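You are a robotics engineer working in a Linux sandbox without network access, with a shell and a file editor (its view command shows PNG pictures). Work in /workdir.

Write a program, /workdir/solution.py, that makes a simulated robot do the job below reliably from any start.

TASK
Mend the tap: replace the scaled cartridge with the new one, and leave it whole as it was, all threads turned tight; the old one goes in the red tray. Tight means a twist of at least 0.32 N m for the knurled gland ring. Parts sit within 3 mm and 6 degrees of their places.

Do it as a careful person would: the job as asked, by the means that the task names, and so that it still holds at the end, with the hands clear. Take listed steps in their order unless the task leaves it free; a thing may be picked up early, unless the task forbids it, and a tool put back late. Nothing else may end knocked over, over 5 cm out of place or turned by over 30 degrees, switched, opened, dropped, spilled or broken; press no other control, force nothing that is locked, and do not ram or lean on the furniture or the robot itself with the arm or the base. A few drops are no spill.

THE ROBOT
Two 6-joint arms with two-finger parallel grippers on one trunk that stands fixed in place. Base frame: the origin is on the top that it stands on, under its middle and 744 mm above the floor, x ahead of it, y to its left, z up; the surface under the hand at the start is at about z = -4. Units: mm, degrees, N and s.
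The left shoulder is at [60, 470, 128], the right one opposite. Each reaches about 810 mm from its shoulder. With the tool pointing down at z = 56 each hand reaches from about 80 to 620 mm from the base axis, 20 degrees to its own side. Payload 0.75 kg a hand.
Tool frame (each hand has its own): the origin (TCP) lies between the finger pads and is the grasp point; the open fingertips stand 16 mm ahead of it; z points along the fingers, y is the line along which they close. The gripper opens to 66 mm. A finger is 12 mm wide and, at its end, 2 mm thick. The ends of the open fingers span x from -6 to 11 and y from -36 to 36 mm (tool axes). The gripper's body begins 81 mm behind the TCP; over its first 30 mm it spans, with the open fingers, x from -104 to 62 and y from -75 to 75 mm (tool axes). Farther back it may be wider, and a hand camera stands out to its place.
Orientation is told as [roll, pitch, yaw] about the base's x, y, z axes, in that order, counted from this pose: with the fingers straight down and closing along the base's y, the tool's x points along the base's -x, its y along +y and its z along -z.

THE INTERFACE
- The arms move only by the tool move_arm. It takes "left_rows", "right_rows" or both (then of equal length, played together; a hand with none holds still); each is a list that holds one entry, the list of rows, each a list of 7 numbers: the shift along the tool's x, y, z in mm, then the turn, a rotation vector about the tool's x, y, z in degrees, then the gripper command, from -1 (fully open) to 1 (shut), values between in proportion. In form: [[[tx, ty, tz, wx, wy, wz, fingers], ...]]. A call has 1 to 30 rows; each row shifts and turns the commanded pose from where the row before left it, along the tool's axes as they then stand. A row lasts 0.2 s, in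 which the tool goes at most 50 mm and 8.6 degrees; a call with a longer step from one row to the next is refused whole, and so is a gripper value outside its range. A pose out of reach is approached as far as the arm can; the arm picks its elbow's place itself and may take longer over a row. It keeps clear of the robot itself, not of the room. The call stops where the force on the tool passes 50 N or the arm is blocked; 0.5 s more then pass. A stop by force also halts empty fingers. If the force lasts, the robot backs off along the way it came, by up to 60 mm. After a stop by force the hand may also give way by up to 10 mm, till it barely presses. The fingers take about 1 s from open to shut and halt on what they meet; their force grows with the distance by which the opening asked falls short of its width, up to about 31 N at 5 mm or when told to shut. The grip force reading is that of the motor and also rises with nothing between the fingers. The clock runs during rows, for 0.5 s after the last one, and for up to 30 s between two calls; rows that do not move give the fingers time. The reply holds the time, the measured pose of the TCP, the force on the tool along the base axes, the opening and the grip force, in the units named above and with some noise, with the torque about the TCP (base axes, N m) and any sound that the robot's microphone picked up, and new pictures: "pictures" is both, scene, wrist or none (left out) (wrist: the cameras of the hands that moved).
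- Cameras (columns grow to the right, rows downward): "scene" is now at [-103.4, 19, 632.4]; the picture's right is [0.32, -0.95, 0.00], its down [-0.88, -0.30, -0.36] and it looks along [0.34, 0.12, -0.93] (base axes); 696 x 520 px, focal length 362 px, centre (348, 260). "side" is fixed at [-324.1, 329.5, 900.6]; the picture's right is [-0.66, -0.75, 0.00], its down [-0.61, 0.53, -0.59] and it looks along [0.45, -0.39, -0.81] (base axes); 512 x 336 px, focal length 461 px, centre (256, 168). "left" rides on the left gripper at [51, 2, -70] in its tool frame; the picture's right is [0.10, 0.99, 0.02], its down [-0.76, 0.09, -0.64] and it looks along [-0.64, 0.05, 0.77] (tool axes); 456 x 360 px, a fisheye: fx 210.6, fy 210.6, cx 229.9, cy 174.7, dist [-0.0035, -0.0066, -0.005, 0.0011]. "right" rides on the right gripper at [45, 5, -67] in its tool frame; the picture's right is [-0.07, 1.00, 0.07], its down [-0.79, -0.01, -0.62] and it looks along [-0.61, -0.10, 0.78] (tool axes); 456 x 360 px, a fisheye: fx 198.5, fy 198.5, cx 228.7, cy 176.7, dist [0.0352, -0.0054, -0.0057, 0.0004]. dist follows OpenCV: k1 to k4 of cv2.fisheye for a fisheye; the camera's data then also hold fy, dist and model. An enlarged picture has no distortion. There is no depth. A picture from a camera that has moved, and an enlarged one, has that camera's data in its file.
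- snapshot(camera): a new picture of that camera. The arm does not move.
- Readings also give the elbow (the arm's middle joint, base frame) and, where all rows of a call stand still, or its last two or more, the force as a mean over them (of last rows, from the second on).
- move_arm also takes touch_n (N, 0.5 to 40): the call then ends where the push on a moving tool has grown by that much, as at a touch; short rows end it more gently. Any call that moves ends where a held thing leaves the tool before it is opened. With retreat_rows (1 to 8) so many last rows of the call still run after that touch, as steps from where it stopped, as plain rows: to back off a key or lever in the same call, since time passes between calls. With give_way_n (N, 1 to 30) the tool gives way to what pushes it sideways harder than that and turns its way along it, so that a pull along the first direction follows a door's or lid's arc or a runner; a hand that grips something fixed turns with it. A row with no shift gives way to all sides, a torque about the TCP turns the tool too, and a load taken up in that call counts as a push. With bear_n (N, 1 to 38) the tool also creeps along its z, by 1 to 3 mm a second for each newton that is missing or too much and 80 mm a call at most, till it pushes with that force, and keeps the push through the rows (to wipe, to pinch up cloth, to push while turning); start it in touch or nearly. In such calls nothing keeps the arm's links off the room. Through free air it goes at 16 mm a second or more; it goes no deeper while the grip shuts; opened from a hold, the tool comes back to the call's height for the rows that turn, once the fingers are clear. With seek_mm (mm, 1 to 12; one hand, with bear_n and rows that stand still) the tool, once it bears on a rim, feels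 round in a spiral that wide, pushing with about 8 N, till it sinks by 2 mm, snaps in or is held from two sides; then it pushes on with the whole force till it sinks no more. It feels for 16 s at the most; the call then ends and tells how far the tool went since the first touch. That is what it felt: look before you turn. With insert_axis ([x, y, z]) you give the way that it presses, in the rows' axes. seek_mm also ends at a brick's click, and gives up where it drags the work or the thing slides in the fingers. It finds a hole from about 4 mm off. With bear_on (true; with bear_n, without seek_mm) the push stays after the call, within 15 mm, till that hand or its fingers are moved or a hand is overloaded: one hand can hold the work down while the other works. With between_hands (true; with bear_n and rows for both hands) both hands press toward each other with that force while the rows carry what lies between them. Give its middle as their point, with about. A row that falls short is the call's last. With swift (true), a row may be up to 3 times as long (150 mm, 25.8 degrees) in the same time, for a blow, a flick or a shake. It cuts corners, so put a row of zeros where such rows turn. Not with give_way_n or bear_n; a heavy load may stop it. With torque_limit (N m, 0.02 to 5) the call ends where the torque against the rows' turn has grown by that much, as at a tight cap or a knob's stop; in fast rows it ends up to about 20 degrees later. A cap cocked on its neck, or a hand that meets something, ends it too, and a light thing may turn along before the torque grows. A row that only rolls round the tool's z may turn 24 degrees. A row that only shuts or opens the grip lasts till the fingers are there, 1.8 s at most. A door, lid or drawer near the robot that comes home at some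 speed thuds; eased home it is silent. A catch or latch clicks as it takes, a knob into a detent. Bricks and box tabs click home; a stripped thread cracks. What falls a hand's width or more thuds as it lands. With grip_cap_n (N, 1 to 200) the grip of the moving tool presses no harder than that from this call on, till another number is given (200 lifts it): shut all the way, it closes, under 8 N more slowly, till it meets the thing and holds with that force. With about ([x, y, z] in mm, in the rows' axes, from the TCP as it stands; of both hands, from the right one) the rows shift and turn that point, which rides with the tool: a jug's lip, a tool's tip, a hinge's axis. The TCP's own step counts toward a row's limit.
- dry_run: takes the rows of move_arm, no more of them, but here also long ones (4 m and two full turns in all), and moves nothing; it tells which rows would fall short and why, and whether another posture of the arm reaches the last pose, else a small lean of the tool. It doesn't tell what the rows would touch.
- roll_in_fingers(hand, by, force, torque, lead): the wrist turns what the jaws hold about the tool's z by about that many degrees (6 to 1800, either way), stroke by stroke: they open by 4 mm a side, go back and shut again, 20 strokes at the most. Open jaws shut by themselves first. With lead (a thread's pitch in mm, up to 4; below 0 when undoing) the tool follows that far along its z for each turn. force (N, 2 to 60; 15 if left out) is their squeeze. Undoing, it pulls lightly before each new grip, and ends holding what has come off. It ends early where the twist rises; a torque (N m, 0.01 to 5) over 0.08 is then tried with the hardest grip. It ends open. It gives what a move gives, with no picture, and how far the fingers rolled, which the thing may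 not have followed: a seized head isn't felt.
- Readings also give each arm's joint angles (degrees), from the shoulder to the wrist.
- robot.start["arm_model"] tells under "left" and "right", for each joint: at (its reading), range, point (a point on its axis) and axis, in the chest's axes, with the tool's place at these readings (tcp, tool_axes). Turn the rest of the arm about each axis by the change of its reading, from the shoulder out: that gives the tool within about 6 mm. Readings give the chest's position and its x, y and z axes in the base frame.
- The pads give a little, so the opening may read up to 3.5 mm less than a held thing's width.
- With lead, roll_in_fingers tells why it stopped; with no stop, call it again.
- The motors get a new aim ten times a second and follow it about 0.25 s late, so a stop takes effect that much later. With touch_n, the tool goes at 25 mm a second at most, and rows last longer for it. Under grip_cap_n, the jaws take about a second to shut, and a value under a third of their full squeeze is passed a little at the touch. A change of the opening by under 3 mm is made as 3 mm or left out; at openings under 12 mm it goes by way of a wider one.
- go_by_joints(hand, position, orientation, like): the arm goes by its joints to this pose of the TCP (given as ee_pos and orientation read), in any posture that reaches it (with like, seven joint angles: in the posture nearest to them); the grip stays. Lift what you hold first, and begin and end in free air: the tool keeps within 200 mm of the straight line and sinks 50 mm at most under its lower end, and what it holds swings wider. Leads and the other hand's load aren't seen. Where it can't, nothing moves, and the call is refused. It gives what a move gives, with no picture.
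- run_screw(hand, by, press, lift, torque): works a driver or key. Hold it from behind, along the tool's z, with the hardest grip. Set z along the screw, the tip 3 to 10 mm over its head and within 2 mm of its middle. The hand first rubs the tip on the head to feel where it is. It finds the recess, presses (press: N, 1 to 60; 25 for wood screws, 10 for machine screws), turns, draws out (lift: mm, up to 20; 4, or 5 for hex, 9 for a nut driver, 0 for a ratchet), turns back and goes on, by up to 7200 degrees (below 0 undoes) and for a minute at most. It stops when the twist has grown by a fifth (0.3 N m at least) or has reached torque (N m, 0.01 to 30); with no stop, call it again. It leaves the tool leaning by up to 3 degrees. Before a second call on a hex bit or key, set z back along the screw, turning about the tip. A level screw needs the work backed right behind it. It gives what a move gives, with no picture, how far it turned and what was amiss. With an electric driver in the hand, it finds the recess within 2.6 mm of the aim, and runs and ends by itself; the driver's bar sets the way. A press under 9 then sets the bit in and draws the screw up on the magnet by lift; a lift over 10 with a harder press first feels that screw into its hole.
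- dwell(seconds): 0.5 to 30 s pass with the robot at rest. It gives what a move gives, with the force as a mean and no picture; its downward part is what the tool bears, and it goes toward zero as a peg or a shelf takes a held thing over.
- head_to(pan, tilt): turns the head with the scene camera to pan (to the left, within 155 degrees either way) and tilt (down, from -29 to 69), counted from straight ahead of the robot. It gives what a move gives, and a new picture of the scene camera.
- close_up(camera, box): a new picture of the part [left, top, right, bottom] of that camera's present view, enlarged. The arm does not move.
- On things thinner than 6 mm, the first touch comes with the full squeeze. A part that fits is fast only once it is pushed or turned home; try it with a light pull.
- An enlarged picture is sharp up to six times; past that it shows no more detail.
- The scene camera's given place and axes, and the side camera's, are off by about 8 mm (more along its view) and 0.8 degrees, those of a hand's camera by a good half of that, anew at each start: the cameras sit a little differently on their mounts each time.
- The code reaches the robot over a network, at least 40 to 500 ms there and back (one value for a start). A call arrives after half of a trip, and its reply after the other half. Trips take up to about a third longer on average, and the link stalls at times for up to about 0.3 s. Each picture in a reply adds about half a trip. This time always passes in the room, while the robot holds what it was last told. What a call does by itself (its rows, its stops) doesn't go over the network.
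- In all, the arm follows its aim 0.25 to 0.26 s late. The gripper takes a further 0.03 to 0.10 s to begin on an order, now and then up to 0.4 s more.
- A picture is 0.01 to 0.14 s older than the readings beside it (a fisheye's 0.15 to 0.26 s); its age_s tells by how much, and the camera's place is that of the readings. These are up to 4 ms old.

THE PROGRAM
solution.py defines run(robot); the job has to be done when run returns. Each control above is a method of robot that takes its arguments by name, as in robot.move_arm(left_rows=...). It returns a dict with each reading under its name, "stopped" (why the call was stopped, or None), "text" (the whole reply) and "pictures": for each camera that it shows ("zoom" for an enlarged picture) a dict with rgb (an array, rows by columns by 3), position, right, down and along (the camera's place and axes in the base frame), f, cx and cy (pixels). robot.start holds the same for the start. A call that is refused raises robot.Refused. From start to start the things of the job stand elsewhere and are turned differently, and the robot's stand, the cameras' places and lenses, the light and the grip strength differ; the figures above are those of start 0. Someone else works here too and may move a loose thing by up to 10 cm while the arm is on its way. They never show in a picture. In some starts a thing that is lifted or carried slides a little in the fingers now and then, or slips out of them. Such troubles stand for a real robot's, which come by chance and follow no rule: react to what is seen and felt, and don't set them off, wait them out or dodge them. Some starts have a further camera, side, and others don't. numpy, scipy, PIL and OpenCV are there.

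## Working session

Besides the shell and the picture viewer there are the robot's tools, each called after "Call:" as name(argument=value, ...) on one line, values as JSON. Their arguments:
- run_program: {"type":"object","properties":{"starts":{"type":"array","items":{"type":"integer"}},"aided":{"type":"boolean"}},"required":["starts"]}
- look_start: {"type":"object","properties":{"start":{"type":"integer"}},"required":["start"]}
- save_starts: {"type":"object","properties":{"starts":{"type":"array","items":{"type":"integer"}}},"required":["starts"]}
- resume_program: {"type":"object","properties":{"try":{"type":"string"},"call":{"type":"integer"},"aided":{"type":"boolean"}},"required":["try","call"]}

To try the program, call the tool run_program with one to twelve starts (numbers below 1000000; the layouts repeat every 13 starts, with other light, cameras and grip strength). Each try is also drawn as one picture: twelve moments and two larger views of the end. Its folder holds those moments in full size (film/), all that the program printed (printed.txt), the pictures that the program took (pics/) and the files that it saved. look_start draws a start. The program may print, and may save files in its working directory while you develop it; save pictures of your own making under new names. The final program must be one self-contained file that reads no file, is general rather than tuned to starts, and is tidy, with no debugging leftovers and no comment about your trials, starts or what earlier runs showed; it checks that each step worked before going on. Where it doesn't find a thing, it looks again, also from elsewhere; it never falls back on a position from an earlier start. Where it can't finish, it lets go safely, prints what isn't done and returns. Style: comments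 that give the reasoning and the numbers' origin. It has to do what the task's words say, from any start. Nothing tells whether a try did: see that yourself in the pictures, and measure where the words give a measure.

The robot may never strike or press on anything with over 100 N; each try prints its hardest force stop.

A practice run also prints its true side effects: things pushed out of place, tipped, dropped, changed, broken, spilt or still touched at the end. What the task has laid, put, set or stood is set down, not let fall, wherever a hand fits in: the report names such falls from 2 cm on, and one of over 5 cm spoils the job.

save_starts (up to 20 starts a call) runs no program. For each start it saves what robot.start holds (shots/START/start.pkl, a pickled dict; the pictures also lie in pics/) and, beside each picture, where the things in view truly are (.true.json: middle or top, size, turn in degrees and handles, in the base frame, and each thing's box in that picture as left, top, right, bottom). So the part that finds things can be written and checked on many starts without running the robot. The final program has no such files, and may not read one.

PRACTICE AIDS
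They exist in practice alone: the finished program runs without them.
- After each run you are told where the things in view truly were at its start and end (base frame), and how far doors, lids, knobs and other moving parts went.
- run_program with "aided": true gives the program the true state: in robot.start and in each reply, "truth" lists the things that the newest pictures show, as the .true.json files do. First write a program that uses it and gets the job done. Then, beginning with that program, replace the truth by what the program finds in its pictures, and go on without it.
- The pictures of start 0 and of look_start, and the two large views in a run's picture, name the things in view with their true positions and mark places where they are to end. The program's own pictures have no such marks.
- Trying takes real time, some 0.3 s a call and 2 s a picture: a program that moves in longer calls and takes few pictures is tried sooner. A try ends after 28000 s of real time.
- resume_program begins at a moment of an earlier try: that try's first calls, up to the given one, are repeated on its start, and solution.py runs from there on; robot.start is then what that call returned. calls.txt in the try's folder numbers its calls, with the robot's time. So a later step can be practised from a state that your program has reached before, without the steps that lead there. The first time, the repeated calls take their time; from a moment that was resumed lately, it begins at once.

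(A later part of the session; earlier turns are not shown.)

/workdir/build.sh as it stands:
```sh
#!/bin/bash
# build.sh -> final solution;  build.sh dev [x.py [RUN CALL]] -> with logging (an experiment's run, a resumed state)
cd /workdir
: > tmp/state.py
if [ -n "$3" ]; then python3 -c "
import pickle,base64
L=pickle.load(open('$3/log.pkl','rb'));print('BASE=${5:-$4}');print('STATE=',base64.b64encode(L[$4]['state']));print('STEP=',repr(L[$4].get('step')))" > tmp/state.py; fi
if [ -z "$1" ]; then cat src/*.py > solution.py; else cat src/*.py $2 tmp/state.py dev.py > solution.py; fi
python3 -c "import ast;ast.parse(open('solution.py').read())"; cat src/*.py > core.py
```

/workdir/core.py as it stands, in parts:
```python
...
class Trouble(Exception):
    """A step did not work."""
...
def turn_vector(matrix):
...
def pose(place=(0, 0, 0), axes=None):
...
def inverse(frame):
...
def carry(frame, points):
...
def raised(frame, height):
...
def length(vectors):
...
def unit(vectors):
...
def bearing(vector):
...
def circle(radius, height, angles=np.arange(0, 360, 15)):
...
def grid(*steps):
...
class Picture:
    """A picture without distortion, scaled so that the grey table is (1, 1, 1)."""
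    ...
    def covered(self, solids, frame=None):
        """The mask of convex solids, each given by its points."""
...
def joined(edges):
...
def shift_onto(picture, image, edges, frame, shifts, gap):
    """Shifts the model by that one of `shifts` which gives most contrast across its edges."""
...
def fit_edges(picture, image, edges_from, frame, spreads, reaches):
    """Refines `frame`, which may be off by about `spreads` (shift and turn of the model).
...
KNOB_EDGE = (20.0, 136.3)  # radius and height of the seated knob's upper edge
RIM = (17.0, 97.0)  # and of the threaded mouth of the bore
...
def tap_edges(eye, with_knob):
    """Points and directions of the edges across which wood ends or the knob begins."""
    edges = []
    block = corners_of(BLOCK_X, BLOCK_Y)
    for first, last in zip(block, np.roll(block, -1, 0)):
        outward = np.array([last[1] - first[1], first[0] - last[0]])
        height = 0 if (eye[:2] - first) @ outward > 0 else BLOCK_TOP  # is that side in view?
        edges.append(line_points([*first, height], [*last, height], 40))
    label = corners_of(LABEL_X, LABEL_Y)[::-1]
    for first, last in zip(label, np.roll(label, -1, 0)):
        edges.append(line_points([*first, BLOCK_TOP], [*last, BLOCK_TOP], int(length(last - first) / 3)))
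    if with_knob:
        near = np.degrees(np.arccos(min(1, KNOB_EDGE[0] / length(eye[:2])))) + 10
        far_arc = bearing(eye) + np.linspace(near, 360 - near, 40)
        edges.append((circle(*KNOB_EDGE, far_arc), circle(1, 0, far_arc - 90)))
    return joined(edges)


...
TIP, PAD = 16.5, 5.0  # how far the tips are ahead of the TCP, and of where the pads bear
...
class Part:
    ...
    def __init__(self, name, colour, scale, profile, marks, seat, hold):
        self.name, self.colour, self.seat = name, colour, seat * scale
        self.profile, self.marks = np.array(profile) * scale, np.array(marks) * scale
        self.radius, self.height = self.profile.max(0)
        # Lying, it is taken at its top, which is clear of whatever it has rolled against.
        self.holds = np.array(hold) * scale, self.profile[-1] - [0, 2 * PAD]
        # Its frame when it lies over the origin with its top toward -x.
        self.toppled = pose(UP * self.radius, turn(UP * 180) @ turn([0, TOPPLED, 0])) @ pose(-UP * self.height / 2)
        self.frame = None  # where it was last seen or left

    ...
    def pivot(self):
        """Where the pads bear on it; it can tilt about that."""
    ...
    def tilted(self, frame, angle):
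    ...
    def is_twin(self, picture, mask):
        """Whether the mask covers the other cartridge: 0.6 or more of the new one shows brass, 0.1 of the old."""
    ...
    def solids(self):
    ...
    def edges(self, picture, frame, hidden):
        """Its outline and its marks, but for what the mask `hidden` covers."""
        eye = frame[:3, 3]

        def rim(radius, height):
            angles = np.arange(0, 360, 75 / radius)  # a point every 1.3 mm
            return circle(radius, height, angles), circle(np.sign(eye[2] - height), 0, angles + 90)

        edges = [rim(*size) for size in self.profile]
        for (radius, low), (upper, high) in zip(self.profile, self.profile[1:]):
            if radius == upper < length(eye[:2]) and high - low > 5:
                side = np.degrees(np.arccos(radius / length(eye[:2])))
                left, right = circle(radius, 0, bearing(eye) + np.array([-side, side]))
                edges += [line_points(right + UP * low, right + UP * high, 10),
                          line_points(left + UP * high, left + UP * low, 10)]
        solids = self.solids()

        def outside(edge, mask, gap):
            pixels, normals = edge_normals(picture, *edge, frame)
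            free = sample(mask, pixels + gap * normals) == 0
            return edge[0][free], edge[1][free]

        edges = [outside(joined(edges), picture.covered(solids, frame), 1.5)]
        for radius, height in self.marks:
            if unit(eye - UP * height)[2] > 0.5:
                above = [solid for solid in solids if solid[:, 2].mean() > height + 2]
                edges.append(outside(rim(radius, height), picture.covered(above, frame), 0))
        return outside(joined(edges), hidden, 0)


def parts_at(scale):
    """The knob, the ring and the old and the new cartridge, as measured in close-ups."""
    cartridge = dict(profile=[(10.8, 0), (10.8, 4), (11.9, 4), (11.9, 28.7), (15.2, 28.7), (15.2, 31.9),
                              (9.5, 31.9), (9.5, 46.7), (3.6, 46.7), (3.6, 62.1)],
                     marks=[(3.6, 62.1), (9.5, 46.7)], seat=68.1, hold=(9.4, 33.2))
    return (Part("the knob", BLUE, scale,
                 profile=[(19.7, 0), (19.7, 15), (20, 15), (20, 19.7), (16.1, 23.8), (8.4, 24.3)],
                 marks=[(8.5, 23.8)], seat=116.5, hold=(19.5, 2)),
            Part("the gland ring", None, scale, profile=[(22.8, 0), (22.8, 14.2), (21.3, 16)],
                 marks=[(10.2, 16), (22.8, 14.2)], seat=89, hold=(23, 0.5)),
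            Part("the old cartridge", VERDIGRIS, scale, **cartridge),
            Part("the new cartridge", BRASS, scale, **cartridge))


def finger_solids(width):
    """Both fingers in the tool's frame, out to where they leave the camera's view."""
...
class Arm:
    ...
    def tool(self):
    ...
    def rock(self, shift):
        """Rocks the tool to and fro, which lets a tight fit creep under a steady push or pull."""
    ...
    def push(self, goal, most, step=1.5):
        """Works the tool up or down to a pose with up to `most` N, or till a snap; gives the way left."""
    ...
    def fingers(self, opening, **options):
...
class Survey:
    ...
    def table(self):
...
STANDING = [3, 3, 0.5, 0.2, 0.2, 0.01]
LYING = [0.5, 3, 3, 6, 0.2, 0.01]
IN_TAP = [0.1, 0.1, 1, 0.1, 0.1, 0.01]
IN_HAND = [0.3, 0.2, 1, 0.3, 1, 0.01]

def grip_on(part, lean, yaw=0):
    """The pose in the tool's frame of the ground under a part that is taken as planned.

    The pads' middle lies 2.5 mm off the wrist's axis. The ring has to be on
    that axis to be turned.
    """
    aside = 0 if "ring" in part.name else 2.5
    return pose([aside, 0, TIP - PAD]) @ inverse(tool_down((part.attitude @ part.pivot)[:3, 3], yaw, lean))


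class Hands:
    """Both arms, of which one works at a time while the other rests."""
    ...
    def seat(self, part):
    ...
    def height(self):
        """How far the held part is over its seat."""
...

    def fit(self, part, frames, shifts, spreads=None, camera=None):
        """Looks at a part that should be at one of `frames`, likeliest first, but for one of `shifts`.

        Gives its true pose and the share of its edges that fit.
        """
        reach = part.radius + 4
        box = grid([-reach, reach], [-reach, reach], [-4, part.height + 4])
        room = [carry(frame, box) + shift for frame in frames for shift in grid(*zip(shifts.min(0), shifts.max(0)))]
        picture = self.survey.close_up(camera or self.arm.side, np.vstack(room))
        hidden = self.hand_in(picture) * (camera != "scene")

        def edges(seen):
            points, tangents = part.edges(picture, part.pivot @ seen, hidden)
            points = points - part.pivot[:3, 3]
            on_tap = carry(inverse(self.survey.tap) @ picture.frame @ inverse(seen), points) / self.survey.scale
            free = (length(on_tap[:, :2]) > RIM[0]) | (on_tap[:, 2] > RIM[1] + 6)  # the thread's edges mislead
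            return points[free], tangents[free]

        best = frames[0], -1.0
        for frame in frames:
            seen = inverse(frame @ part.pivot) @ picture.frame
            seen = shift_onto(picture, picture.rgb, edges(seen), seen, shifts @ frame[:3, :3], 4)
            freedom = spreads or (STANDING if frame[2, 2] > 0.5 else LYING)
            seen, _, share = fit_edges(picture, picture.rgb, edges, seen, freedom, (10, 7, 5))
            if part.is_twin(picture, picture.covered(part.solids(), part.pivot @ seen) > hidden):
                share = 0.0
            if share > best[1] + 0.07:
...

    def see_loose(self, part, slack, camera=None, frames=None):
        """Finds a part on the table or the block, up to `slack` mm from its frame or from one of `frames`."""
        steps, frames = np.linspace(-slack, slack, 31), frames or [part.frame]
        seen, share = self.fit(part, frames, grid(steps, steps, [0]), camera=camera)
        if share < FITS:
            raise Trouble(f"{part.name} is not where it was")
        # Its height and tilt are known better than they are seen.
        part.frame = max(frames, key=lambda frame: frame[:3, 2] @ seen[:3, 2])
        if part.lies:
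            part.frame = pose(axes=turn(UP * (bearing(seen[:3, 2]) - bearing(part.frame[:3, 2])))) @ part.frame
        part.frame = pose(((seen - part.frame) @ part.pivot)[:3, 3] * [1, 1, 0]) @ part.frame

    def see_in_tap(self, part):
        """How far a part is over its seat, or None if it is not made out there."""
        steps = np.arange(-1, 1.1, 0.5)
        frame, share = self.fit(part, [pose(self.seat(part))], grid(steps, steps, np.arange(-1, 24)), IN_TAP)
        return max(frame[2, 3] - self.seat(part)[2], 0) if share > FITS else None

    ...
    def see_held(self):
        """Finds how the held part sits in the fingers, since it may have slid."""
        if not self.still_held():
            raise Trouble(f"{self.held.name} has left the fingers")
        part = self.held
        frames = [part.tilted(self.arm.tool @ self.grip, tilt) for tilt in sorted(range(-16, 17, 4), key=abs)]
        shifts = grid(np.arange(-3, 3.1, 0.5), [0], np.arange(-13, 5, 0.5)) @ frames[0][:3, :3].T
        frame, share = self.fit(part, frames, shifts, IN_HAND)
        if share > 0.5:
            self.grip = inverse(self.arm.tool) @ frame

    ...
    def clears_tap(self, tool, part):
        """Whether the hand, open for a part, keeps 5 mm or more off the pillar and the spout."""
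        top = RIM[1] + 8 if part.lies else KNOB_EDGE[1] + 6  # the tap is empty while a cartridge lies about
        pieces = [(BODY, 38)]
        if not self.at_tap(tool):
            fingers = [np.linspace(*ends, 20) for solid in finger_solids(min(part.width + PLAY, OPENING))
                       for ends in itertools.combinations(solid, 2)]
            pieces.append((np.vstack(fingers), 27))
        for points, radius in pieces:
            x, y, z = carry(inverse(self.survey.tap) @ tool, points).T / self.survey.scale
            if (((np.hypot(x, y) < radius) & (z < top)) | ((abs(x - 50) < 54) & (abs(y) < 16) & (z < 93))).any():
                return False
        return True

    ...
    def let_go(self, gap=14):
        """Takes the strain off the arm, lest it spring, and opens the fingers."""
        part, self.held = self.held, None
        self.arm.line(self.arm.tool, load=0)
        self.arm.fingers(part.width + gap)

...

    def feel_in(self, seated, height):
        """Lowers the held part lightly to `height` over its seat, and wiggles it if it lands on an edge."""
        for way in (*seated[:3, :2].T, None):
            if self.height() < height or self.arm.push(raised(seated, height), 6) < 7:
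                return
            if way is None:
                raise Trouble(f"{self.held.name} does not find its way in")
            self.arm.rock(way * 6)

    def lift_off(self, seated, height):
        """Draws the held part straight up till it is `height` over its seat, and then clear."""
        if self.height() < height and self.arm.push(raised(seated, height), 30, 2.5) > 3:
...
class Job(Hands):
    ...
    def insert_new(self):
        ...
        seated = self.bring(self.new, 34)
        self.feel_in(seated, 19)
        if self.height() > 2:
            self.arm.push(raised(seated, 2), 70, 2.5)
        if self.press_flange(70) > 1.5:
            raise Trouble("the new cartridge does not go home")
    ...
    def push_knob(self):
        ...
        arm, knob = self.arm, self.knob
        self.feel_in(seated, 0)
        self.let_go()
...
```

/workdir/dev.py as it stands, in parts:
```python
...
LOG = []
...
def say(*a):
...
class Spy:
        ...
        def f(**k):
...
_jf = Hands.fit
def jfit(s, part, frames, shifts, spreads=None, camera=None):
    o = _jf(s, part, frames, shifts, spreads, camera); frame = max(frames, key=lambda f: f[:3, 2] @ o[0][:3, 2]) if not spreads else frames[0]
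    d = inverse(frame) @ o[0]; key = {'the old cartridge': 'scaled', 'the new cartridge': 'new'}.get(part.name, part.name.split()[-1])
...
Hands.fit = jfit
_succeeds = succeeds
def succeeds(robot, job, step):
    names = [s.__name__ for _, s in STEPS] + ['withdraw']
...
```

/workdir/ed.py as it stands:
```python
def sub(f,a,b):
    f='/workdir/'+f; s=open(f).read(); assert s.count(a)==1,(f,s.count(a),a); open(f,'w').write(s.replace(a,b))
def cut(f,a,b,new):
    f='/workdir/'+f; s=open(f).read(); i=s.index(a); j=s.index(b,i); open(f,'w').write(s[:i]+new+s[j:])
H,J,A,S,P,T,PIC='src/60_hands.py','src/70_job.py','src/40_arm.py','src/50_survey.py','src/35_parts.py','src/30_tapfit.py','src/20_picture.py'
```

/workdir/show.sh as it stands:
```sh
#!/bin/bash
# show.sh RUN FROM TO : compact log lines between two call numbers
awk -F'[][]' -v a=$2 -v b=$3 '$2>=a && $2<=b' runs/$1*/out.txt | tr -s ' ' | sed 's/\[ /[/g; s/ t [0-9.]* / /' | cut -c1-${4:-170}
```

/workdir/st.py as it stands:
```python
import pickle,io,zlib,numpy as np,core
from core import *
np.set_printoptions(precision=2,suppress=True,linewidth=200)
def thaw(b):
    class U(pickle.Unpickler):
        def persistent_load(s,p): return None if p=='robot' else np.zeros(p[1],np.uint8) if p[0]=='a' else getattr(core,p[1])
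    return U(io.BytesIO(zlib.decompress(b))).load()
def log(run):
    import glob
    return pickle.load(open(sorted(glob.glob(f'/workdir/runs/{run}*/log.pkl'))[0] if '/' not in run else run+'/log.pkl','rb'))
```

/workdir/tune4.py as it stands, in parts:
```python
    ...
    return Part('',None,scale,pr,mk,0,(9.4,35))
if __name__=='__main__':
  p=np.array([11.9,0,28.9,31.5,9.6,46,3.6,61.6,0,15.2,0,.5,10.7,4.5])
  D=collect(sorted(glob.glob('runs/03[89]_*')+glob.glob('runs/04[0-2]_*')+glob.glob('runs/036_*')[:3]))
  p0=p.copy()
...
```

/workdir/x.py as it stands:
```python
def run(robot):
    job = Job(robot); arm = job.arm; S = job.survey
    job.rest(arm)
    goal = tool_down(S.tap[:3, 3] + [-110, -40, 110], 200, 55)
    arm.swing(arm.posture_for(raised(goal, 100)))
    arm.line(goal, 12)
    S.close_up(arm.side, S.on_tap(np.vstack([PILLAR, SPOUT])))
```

View /workdir/tmp/a.png

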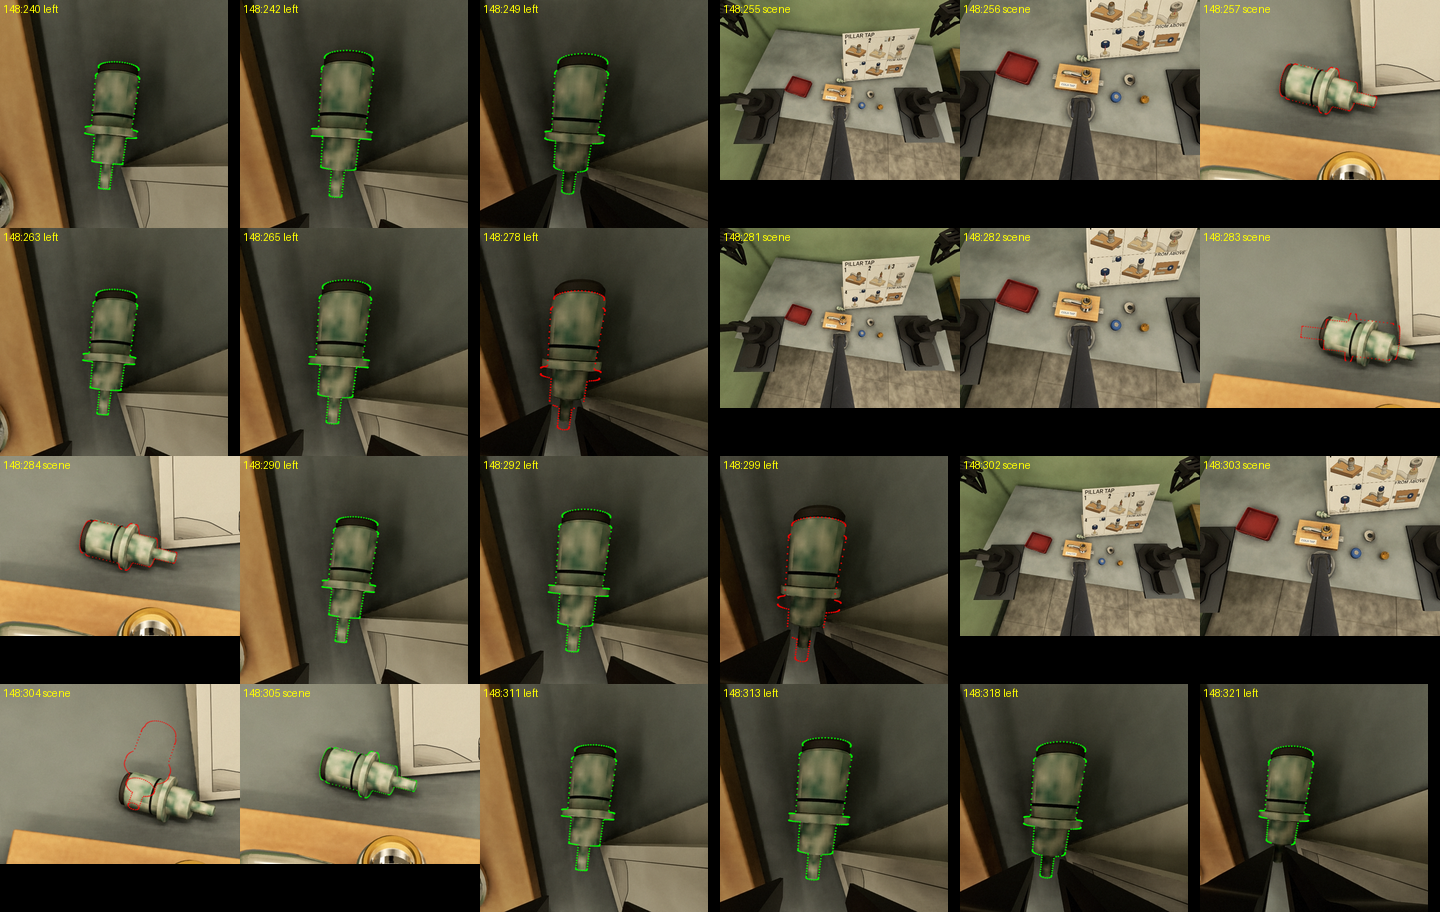

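```bash
cd /workdir && cat > q.py <<'EOF'
from ed import *
sub(P,'self.profile[-1] - [0, 2 * PAD]','self.profile[-1] - [0, PAD + 2]')
sub(P,'''        return outside(joined(edges), hidden, 0)''','''        if unit(eye)[2] < 0.7:  # only a cartridge is seen from the side; its washer's seam then shows
            near = bearing(eye) + np.arange(-60, 61, 4)
            edges.append((circle(*self.profile[2], near), circle(1, 0, near + 90)))
        return outside(joined(edges), hidden, 0)''')
sub(H,'''    that axis to be turned.
''','''    that axis to be turned. The tips go 11 mm past a lying cartridge's stem,
    which is 18 mm over the table.
''')
sub(H,'''    return pose([aside, 0, TIP - PAD]) @ inverse''','''    past = 11 if part.lies else PAD
    return pose([aside, 0, TIP - past]) @ inverse''')
sub(H,'RIM[1] + 8 if part.lies else KNOB_EDGE[1] + 6 ','(RIM if part.lies else KNOB_EDGE)[1] + 5 ')
EOF
python3 q.py; ./build.sh dev "" runs/043_start148 230
```

```text
(no output)
```

Call:
resume_program(try="043_start148", call=230, aided=true)

```text
start 148: the program ran to its end; ended at 696 s after 257 calls; force stops 0; side effects: none; picture: runs/046_start148/film.png
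truly, at the start (base frame, mm): new cartridge middle [36.0, -243.0, 24.0], turned -102.0 degrees; knurled gland ring middle [121.0, -21.0, 90.0], turned -5.0 degrees; blue tap knob middle [121.0, -21.0, 122.0], turned -99.0 degrees; scaled cartridge middle [121.0, -21.0, 93.0], turned -99.0 degrees; red tray top [176.0, 265.0, -4.0], turned -109.0 degrees; leaflet middle [328.0, -225.0, 120.0], turned -85.0 degrees; red tray middle [176.0, 265.0, 7.0], turned -109.0 degrees
truly, at the end (base frame, mm): new cartridge middle [122.0, -21.0, 93.0], turned -118.0 degrees; knurled gland ring middle [121.0, -21.0, 90.0], turned -89.0 degrees; blue tap knob middle [121.0, -21.0, 122.0], turned -98.0 degrees; scaled cartridge middle [177.0, 260.0, 12.0], turned -91.0 degrees; red tray top [176.0, 265.0, -4.0], turned -109.0 degrees; leaflet middle [331.0, -225.0, 120.0], turned -85.0 degrees; red tray middle [176.0, 265.0, 7.0], turned -109.0 degrees
The tap is mended.
```

```bash
cd /workdir && ./build.sh dev "" runs/033_start127 276
```

```text
(no output)
```

Call:
resume_program(try="033_start127", call=276, aided=true)

```text
start 127: the program ran to its end; ended at 1277 s after 505 calls; force stops 0; side effects: none; picture: runs/047_start127/film.png
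truly, at the start (base frame, mm): new cartridge middle [98.0, -253.0, 26.0], turned -66.0 degrees; knurled gland ring middle [139.0, -104.0, 92.0], turned -123.0 degrees; blue tap knob middle [139.0, -104.0, 122.0], turned -86.0 degrees; red tray top [125.0, 226.0, -1.0], turned -115.0 degrees; leaflet middle [437.0, -69.0, 131.0], turned -69.0 degrees
truly, at the end (base frame, mm): new cartridge middle [139.0, -105.0, 93.0], turned 133.0 degrees; knurled gland ring middle [139.0, -104.0, 91.0], turned 149.0 degrees; blue tap knob middle [139.0, -104.0, 122.0], turned 31.0 degrees; scaled cartridge middle [121.0, 223.0, 30.0], turned -89.0 degrees; red tray top [125.0, 226.0, -1.0], turned -115.0 degrees; red tray middle [125.0, 226.0, 11.0], turned -115.0 degrees; leaflet middle [437.0, -69.0, 131.0], turned -69.0 degrees
427 insert_new Trouble: the new cartridge does not go home
437 insert_new Trouble: the fingers missed the new cartridge
459 insert_new Trouble: the fingers missed the new cartridge
525 insert_new Trouble: stopped in row 6 (right hand): the held thing left the tool; the commanded pose is now the measured one
The tap is mended.
```

```bash
cd /workdir && ./build.sh dev; for r in "046_start148 230 290" "047_start127 276 360"; do ./show.sh $r 170 | grep "SEE\|TROU" | sed 's/moved.*centre//' | cut -c1-110; done
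```

```text
[234] SEE loose scaled share 0.3  [206.1 -32.1 10.5] tilt 82.1 ([214.0, -10.0, 8.0], 82)
[235] SEE loose scaled share 0.78  [211.4 -10.1 9.9] tilt 81.8 ([214.0, -10.0, 8.0], 82)
[241] SEE loose scaled share 0.72  [212.5 -9.6 8.5] tilt 81.7 ([214.0, -10.0, 8.0], 82)
[243] SEE loose scaled share 0.8  [212.3 -9.3 7.8] tilt 81.6 ([214.0, -10.0, 8.0], 82)
[252] SEE loose scaled share 0.87  [212.4 -8.9 6.9] tilt 81.6 ([214.0, -10.0, 8.0], 82)
[255] SEE held scaled share 0.9  [213.7 -8.1 13.9] tilt 81.3 ([215.0, -9.0, 15.0], 83)
[261] SEE held scaled share 0.94  [170. 262.9 34. ] tilt 81.5 ([176.0, 263.0, 34.0], 83)
[278] SEE loose new share 0.76  [37.1 -242.6 26.4] tilt 0.2 ([36.0, -243.0, 24.0], 0)
[284] SEE loose new share 0.78  [36.4 -245.3 24.8] tilt 0.4 ([36.0, -243.0, 24.0], 0)
[286] SEE loose new share 0.75  [36.3 -245.6 24.3] tilt 0.4 ([36.0, -243.0, 24.0], 0)
[279] SEE loose new share 0.65  [168. -260.4 13.2] tilt 81.6 ([171.0, -258.0, 10.0], 82)
[285] SEE loose new share 0.85  [168. -260.7 10.6] tilt 81.7 ([171.0, -258.0, 10.0], 82)
[287] SEE loose new share 0.85  [167.7 -260.7 10.5] tilt 81.6 ([171.0, -258.0, 10.0], 82)
[291] SEE loose new share 0.87  [168. -260.3 11.7] tilt 81.7 ([171.0, -258.0, 10.0], 82)
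[294] SEE held new share 0.0  [168.7 -258.6 23.9] tilt 82.1 ([171.0, -256.0, 21.0], 82)
[302] SEE held new share 0.0  [102.9 -255.8 34.1] tilt 82.0 ([107.0, -253.0, 31.0], 80)
[324] SEE loose new share 0.9  [111.4 -254.5 11.6] tilt 81.7 ([113.0, -252.0, 10.0], 82)
[326] SEE loose new share 0.81  [111.2 -254.4 11.4] tilt 81.6 ([113.0, -252.0, 10.0], 82)
[331] SEE loose new share 0.88  [111.4 -255.3 10.9] tilt 81.6 ([113.0, -253.0, 10.0], 82)
[334] SEE held new share 0.93  [112.1 -254.6 21.1] tilt 81.8 ([114.0, -253.0, 20.0], 83)
[343] SEE held new share 0.91  [102.2 -257.4 48.7] tilt 0.5 ([104.0, -255.0, 48.0], 1)
```

```bash
cd /workdir && ./show.sh 047_start127 370 462 190 | sed 's/ Tz [-0-9.]*//; s/moved.*centre//' | cut -c1-150 | awk 'NR<12 || /SEE|TRU|TROU|heard|stopped/ || NR%3==0' | head -64
```

```text
[370] r [101.3 -255.2 46.3] [0. 0.1 78.5] F [-1. 0.9 -0.9] w 17.3 33.4
[371] r [101.8 -253.9 58.3] [-0.1 -0.1 78.3] F [1.8 -1.3 -10.5] w 17.3 33.2
[372] SEE held new share 0.95  [101.6 -255.6 37.8] tilt 0.6 ([104.0, -253.0, 38.0], 0)
[373] r [101.4 -254.1 182.7] [-0.1 -0.3 78.4] F [1.1 0.2 -10.1] w 17.3 33.1
[375] r [135.5 -105.7 182.1] [-0.1 0.6 78.5] F [-3.9 -13.7 -6.9] w 17.3 33.2
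[376] fit sight_tap share 0.95 moved [-0.11 1.28 -0.2 ] [-0.94 -0.33 -0.06]
[377] SEE held new share 0.66  [134.6 -108.2 162.4] tilt 1.1 ([138.0, -104.0, 161.0], 0)
[378] r [136.8 -105.7 155.2] [-0.7 0. 78.2] F [1.4 2.9 6.5] w 17.3 33.6
[379] SEE held new share 0.52  [135.6 -109.1 134.5] tilt 5.0 ([140.0, -104.0, 134.0], 1)
[380] r [136.4 -106. 145.9] [-1.4 -4. 78.3] F [4. 15.8 2.4] w 17.3 33.0
[381] r [136.4 -105.2 146.4] [-1.4 -4.5 77.9] F [2.9 16.1 2.7] w 17.3 33.1
[382] r [137.3 -105.2 147.9] [-1.7 -5. 78.3] F [1.7 9. -1.7] w 17.3 33.3
[385] r [136.5 -105.4 144.1] [-1.4 -5.2 78.1] F [-1.2 -0.5 3.9] w 17.3 32.8
[388] r [136.6 -106. 141.9] [-1.7 -5.1 78.1] F [-2.5 -11.3 6. ] w 17.3 33.3
[391] r [136.7 -104.8 141.3] [-1.5 -5.3 78.2] F [3.4 14.6 5.7] w 17.3 32.8
[394] r [136.6 -104.9 141.2] [-1.5 -5.4 78.1] F [1.1 7.7 17.8] w 17.3 33.2
[397] r [136.1 -105.5 140.9] [-1.6 -5.2 78.3] F [-1.4 -0.2 13. ] w 17.3 33.1
[400] r [135.2 -107.7 138.4] [-1.5 -4.7 78.2] F [-0.5 -1.6 23.9] w 17.3 33.3
[403] r [135.1 -108. 138.2] [-1.6 -4.7 78.3] F [-2.9 -0.1 32.2] w 17.3 32.9
[406] r [135.2 -108.5 138.2] [-1.7 -4.6 78.5] F [-0.9 6.2 46.8] w 17.3 32.8
[409] r [136.1 -105. 136.4] [0.2 -0. 78.5] F [-5.1 -14.6 -4.6] w 21.3 0.1
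[412] r [136.2 -104.4 134.1] [-0.1 -0.4 78.1] F [-0.2 0.4 8.4] w 21.5 0.9
[415] r [135.6 -103.4 133.7] [-0. -0.5 78. ] F [0.1 11. 21.2] w 21.9 2.2
[418] r [133.4 -103.3 132.5] [0.2 -0.6 78.4] F [-3.2 7.2 24.3] w 22.0 5.9
[421] r [130.8 -102.8 131.1] [0.2 -0.7 78.9] F [-5. 15.4 36. ] w 22.2 6.3
[424] r [126.4 -105.5 125.9] [0.4 0.2 79.5] F [-7.6 6.8 42.1] w 23.9 17.4
[427] r [126.5 -104.1 128.1] [-0. -0.2 79.3] F [-0.5 -3. 0.6] w 22.0 4.4
[427] TROUBLE the new cartridge does not go home ['insert_new']
[427] TRUTH blue:[195, -224, 7] y-136 t0 knurled:[26, -195, 3] y169 t0 new:[125, -113, 108] y-71 t50
[428] r [126.8 -102.9 148.7] [-0.1 0. 79.1] F [-0.5 -1.1 -1. ] w 20.7 0.0 stopped in row 3 (right hand): the held thing left the tool; the commanded p
[431] r [136.9 -104.9 184.2] [-0. -0.3 78.5] F [-1.1 -0.6 -10.1] w 65.9 0.2
[433] SEE in_tap new share 0.31  [137.2 -108. 97.8] tilt 0.0 ([125.0, -116.0, 105.0], 68)
[434] r [137.1 -103.8 123. ] [0.1 -0.5 78. ] F [0.6 3.6 6.3] w 65.9 0.1
[437] r [132. -104.8 113.5] [0.5 0.1 78.5] F [-4.4 -12.8 0.5] w 36.7 32.8
[437] TROUBLE the fingers missed the new cartridge ['insert_new', 'bring', 'grasp_in_tap', 'close_on']
[437] TRUTH blue:[195, -224, 7] y-136 t0 knurled:[26, -195, 3] y169 t0 new:[125, -116, 105] y-62 t68
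[438] r [131.8 -104.8 113.5] [0.5 0.1 78.4] F [-0.3 -4. -0.7] w 36.7 33.1
[440] ===== insert_new
[443] SEE loose new share 0.0  [297.2 29.1 28.5] tilt 0.7 ([260.0, -392.0, 327.0], 68)
[444] r [109.8 -178.4 260.6] [-0.5 9.5 79.8] F [-2. -11.2 -7.2] w 36.7 20.2
[449] SEE loose new share 0.0  [26.2 -92.4 28.2] tilt 0.0 ([260.0, -391.0, 322.0], 67)
[450] SEE loose new share 0.0  [37. -25.9 28.2] tilt 0.0 ([260.0, -391.0, 322.0], 67)
[452] r [273.1 -394.2 329. ] [1. 0.3 20.2] F [1.7 2.4 0.4] w 65.7 0.1 heard: thud
[456] SEE in_tap new share 0.22  [134.6 -108.3 94. ] tilt 0.1 ([189.0, -366.0, 10.0], 82)
[459] r [135.3 -104.6 114. ] [-0.2 -0.2 78.4] F [-1.3 -1. 2. ] w 0.0 24.2
[459] TROUBLE the fingers missed the new cartridge ['insert_new', 'bring', 'grasp_in_tap', 'close_on']
[459] TRUTH blue:[195, -224, 7] y-136 t0 knurled:[26, -195, 3] y169 t0 new:[189, -366, 10] y114 t82
[460] r [135.3 -104.8 114. ] [-0.4 -0.1 78.3] F [-1. -6.9 -3.4] w 0.0 24.3
[462] ===== insert_new
```

```bash
cd /workdir && rm -f tmp/a.png; python3 p2.py 4 0.9 047_127:372,377,379 046_148:295-302; grep -h "SEE held new" runs/04[3567]_*/out.txt | sed 's/ moved.*centre//' | awk '{print}' | python3 -c "
import sys,re
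for l in sys.stdin:
    m=re.search(r'share ([\d.]+) \[([^\]]*)\] tilt ([\d.]+) \(\[([^\]]*)\], (\d+)',l)
    if m and 120<float(m[2].split()[2]): print(f'{float(m[2].split()[2]):.0f}:{m[1]}/{m[3]}/{m[5]}',end=' ')
"
```

```text
158:0.59/2.3/0 129:0.76/1.4/2 162:0.74/0.2/0 143:0.76/0.4/1 162:0.77/0.4/0 143:0.76/0.2/1 159:0.7/0.6/1 142:0.7/0.1/0 151:0.76/0.6/1 131:0.74/0.4/0 159:0.76/0.7/1 140:0.74/0.1/0 150:0.63/0.5/0 126:0.71/0.3/0 152:0.71/0.6/1 131:0.68/0.5/1 157:0.72/1.2/1 131:0.74/0.5/0 156:0.72/0.8/1 133:0.72/0.4/1 162:0.66/1.1/0 134:0.52/5.0/1 160:0.61/2.9/1 131:0.75/2.2/2 
```

View /workdir/tmp/a.png

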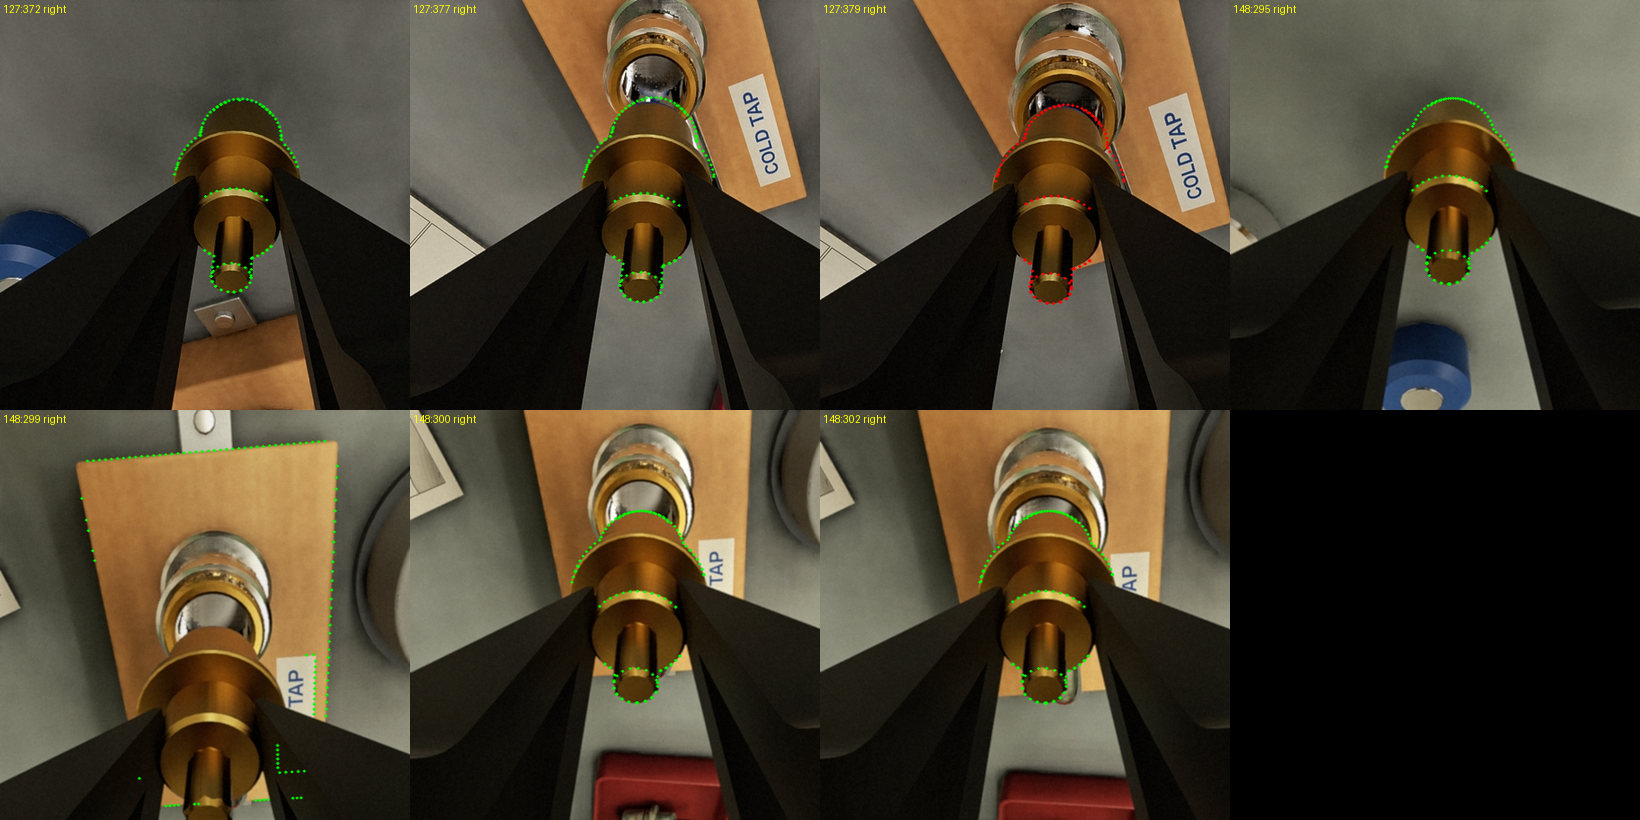

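```bash
cd /workdir && cat > q.py <<'EOF'
from st import *
import glob,cv2
from multiprocessing import Pool
KEY={'the old cartridge':'scaled','the new cartridge':'new','the knob':'knob','the gland ring':'ring'}
def one(d):
    cv2.setNumThreads(1)
    L=log(d);R=[]
    for i,e in enumerate(L):
        if 'see' in e and e['see'][4][0]==.3 and e['see'][1][2,2]>.5:
            name,f0,f1,sh,sp,cam=e['see'];pic=Picture(e['r']['pictures']['zoom'],e['frame'])
            part=[p for p in parts_at(e['scale']) if p.name==name][0]
            hid=cv2.dilate(pic.covered([carry(e['tools'][cam],s) for s in finger_solids(e['widths'][cam])]),np.ones((13,13),np.uint8))
            def edges(seen):
                points, tangents = part.edges(pic, part.pivot @ seen, hid)
                points = points - part.pivot[:3, 3]
                on_tap = carry(inverse(e['tap']) @ pic.frame @ inverse(seen), points) / e['scale']
                free = (length(on_tap[:, :2]) > RIM[0]) | (on_tap[:, 2] > RIM[1] + 6)
                return points[free], tangents[free]
            shifts = grid(np.arange(-3, 3.1, 0.5), [0], np.arange(-13, 5, 0.5))
            seen = inverse(f0 @ part.pivot) @ pic.frame
            seen = shift_onto(pic, pic.rgb, edges(seen), seen, shifts, 4)
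            seen, _, sa = fit_edges(pic, pic.rgb, edges, seen, [.3,.2,1,.01,.01,.01], (10, 7, 5))
            fa=pic.frame @ inverse(part.pivot @ seen)
            t=[t for t in e['r'].get('truth') or [] if KEY[name] in t['name']]
            tl=lambda f:np.degrees(np.arccos(min(1,f[2,2])))
            R.append((d[5:8]+'_'+d[-3:]+f':{i}',KEY[name],sa,sh,tl(fa),tl(f1),t[0]['tilt'] if t else -1,turn_vector(inverse(f0)@f1)[1],f1[2,3]))
    return R
if __name__=='__main__':
    R=sum(Pool(4).map(one,sorted(glob.glob('runs/036_*')+glob.glob('runs/03[89]_*')+glob.glob('runs/04[0-35-7]_*'))),[])
    print(len(R))
    for r in sorted(R,key=lambda r:(r[1],r[3]-r[2])):
        if abs(r[7])>2 and r[3]>.5: print(r[0],r[1],'frozen %.2f free %.2f | tilt frozen %.1f free %.1f true %d | d %.1f z %.0f'%r[2:])
EOF
time python3 q.py
```

```text
704
047_127:586 new frozen 0.77 free 0.61 | tilt frozen 0.5 free 2.9 true 1 | d 2.3 z 130
036_127:248 new frozen 0.74 free 0.61 | tilt frozen 0.4 free 3.5 true 1 | d 3.0 z 99
039_129:324 new frozen 0.77 free 0.73 | tilt frozen 0.1 free 4.8 true 2 | d -4.9 z 21
047_127:379 new frozen 0.55 free 0.52 | tilt frozen 0.4 free 5.0 true 1 | d 4.6 z 104
047_127:588 new frozen 0.59 free 0.75 | tilt frozen 0.6 free 2.2 true 2 | d -2.4 z 101
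047_127:555 new frozen 0.55 free 0.83 | tilt frozen 0.6 free 7.8 true 6 | d -8.4 z 18
043_143:383 ring frozen 0.70 free 0.64 | tilt frozen 0.4 free 3.2 true 0 | d -3.0 z 94
036_137:200 scaled frozen 0.73 free 0.72 | tilt frozen 0.7 free 1.4 true 1 | d -2.1 z 133
036_129:214 scaled frozen 0.67 free 0.74 | tilt frozen 0.7 free 2.4 true 1 | d -2.3 z 35
036_127:178 scaled frozen 0.55 free 0.69 | tilt frozen 0.6 free 2.4 true 1 | d -2.9 z 131
036_106:207 scaled frozen 0.59 free 0.73 | tilt frozen 0.6 free 1.6 true 0 | d -2.1 z 125
036_129:191 scaled frozen 0.62 free 0.80 | tilt frozen 0.4 free 2.4 true 2 | d -2.3 z 46
036_129:187 scaled frozen 0.34 free 0.53 | tilt frozen 0.6 free 2.1 true 3 | d -2.6 z 131
036_136:195 scaled frozen 0.30 free 0.57 | tilt frozen 0.7 free 5.0 true 3 | d -5.6 z 131
043_148:199 scaled frozen 0.33 free 0.62 | tilt frozen 0.9 free 9.8 true 10 | d -10.2 z 128
036_138:293 scaled frozen 0.38 free 0.67 | tilt frozen 0.8 free 5.0 true 5 | d -5.4 z 131
043_140:203 scaled frozen 0.35 free 0.69 | tilt frozen 0.4 free 8.5 true 8 | d -8.9 z 129
043_142:197 scaled frozen 0.40 free 0.75 | tilt frozen 0.6 free 2.0 true 2 | d -2.6 z 135
036_135:173 scaled frozen 0.30 free 0.69 | tilt frozen 0.3 free 8.3 true 7 | d -8.0 z 129
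036_122:184 scaled frozen 0.28 free 0.69 | tilt frozen 0.7 free 8.2 true 8 | d -8.8 z 126
036_126:212 scaled frozen 0.36 free 0.78 | tilt frozen 0.5 free 5.5 true 4 | d -5.8 z 133
036_134:208 scaled frozen 0.24 free 0.69 | tilt frozen 0.5 free 6.0 true 6 | d -6.5 z 119
real	0m14.551s
user	0m22.973s
sys	0m3.164s
```

```bash
cd /workdir && cat > q.py <<'EOF'
from ed import *
cut(H,'    def fit(self','        reach = part.radius','''    def fit(self, part, guesses, shifts, camera=None):
        """Looks at a part; gives its true pose and the share of its edges that fit.

        Each guess is a frame, which may be off by one of `shifts`, and the freedom to refine it.
        """
''')
sub(H,'for frame in frames for shift in grid(','for frame, _ in guesses for shift in grid(')
cut(H,'        best = frames[0], -1.0','    def see_loose','''        fits = []
        for frame, freedom in guesses:
            seen = inverse(frame @ part.pivot) @ picture.frame
            seen = shift_onto(picture, picture.rgb, edges(seen), seen, shifts @ frame[:3, :3], 4)
            seen, _, share = fit_edges(picture, picture.rgb, edges, seen, freedom, (10, 7, 5))
            if part.is_twin(picture, picture.covered(part.solids(), part.pivot @ seen) > hidden):
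                share = 0.0
            fits.append((picture.frame @ inverse(part.pivot @ seen), share))
            if share > 0.75:
                break
        # The first guess is the likeliest, and clutter can favour a wrong one by 0.15.
        return max(fits, key=lambda fit: fit[1] + 0.15 * (fit is fits[0]))

''')
sub(H,'''        seen, share = self.fit(part, frames, grid(steps, steps, [0]), camera=camera)
''','''        guesses = [(frame, STANDING if frame[2, 2] > 0.5 else LYING) for frame in frames]
        seen, share = self.fit(part, guesses, grid(steps, steps, [0]), camera)
''')
sub(H,'self.fit(part, [pose(self.seat(part))], grid(steps, steps, np.arange(-1, 24)), IN_TAP)','self.fit(part, [(pose(self.seat(part)), IN_TAP)], grid(steps, steps, np.arange(-1, 24)))')
cut(H,'        part = self.held\n        frames = [part.tilted','        if share > 0.5:\n            self.grip','''        frame = self.arm.tool @ self.grip
        guesses = [(frame, SLID)] + [(self.held.tilted(frame, tilt), TILTED) for tilt in sorted(range(-16, 17, 4), key=abs)]
        shifts = grid(np.arange(-3, 3.1, 0.5), [0], np.arange(-13, 5, 0.5)) @ self.arm.tool[:3, :3].T * -1
        frame, share = self.fit(self.held, guesses, shifts)
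''')
sub(H,'np.arange(-13, 5, 0.5)) @ self.arm.tool[:3, :3].T * -1','np.arange(-4, 14, 0.5)) @ self.arm.tool[:3, :3].T')
sub(H,'grid(np.arange(-3, 3.1, 0.5), [0], np.arange(-4','grid(np.arange(-5, 5.1, 0.5), [0], np.arange(-4')
sub(H,'IN_HAND = [0.3, 0.2, 1, 0.3, 1, 0.01]','SLID = [0.3, 0.2, 1, 0.01, 0.01, 0.01]\nTILTED = [0.3, 0.2, 1, 0.3, 1, 0.01]')
sub(H,'        self.arm.fingers(part.width + gap)','        self.arm.fingers(max(part.width, self.arm.width) + gap)')
cut(H,'    def feel_in','    def lift_off','''    def feel_in(self, seated, height, slack):
        """Lowers the held part lightly to `height` over its seat; wiggles it if it stops over `slack` short."""
        for way in (None, *seated[:3, :2].T):
            if way is not None:
                self.arm.rock(way * 6)
            if self.height() < height or self.arm.push(raised(seated, height), 6) < slack:
                return
        if self.height() > height + 7:
            raise Trouble(f"{self.held.name} does not find its way in")

''')
sub(J,'''        self.feel_in(seated, 19)
        if self.height() > 2:
            self.arm.push(raised(seated, 2), 70, 2.5)
''','''        self.feel_in(seated, 19, 3)  # its body meets the rim 25 mm over the seat, its seal at 22
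        if self.height() > 2 and self.arm.push(raised(seated, 2), 70, 2.5) > 18:
            raise Trouble("the new cartridge sticks at the rim")
''')
sub(J,'self.feel_in(seated, 0)','self.feel_in(seated, 0, 7)')
sub('dev.py','''def jfit(s, part, frames, shifts, spreads=None, camera=None):
    o = _jf(s, part, frames, shifts, spreads, camera);''','''def jfit(s, part, guesses, shifts, camera=None):
    frames = [g[0] for g in guesses]; spreads = None if guesses[0][1] in (STANDING, LYING) else guesses[0][1]
    o = _jf(s, part, guesses, shifts, camera);''')
sub('dev.py','_succeeds = succeeds\n','''_fi = Hands.feel_in
def fi(s, *a):
    n = len(LOG)
    try: _fi(s, *a)
    finally: say('FEEL', s.held.name, s.height(), len(LOG) - n)
Hands.feel_in = fi
_succeeds = succeeds
''')
EOF
python3 q.py; ./build.sh dev
```

```text
(no output)
```

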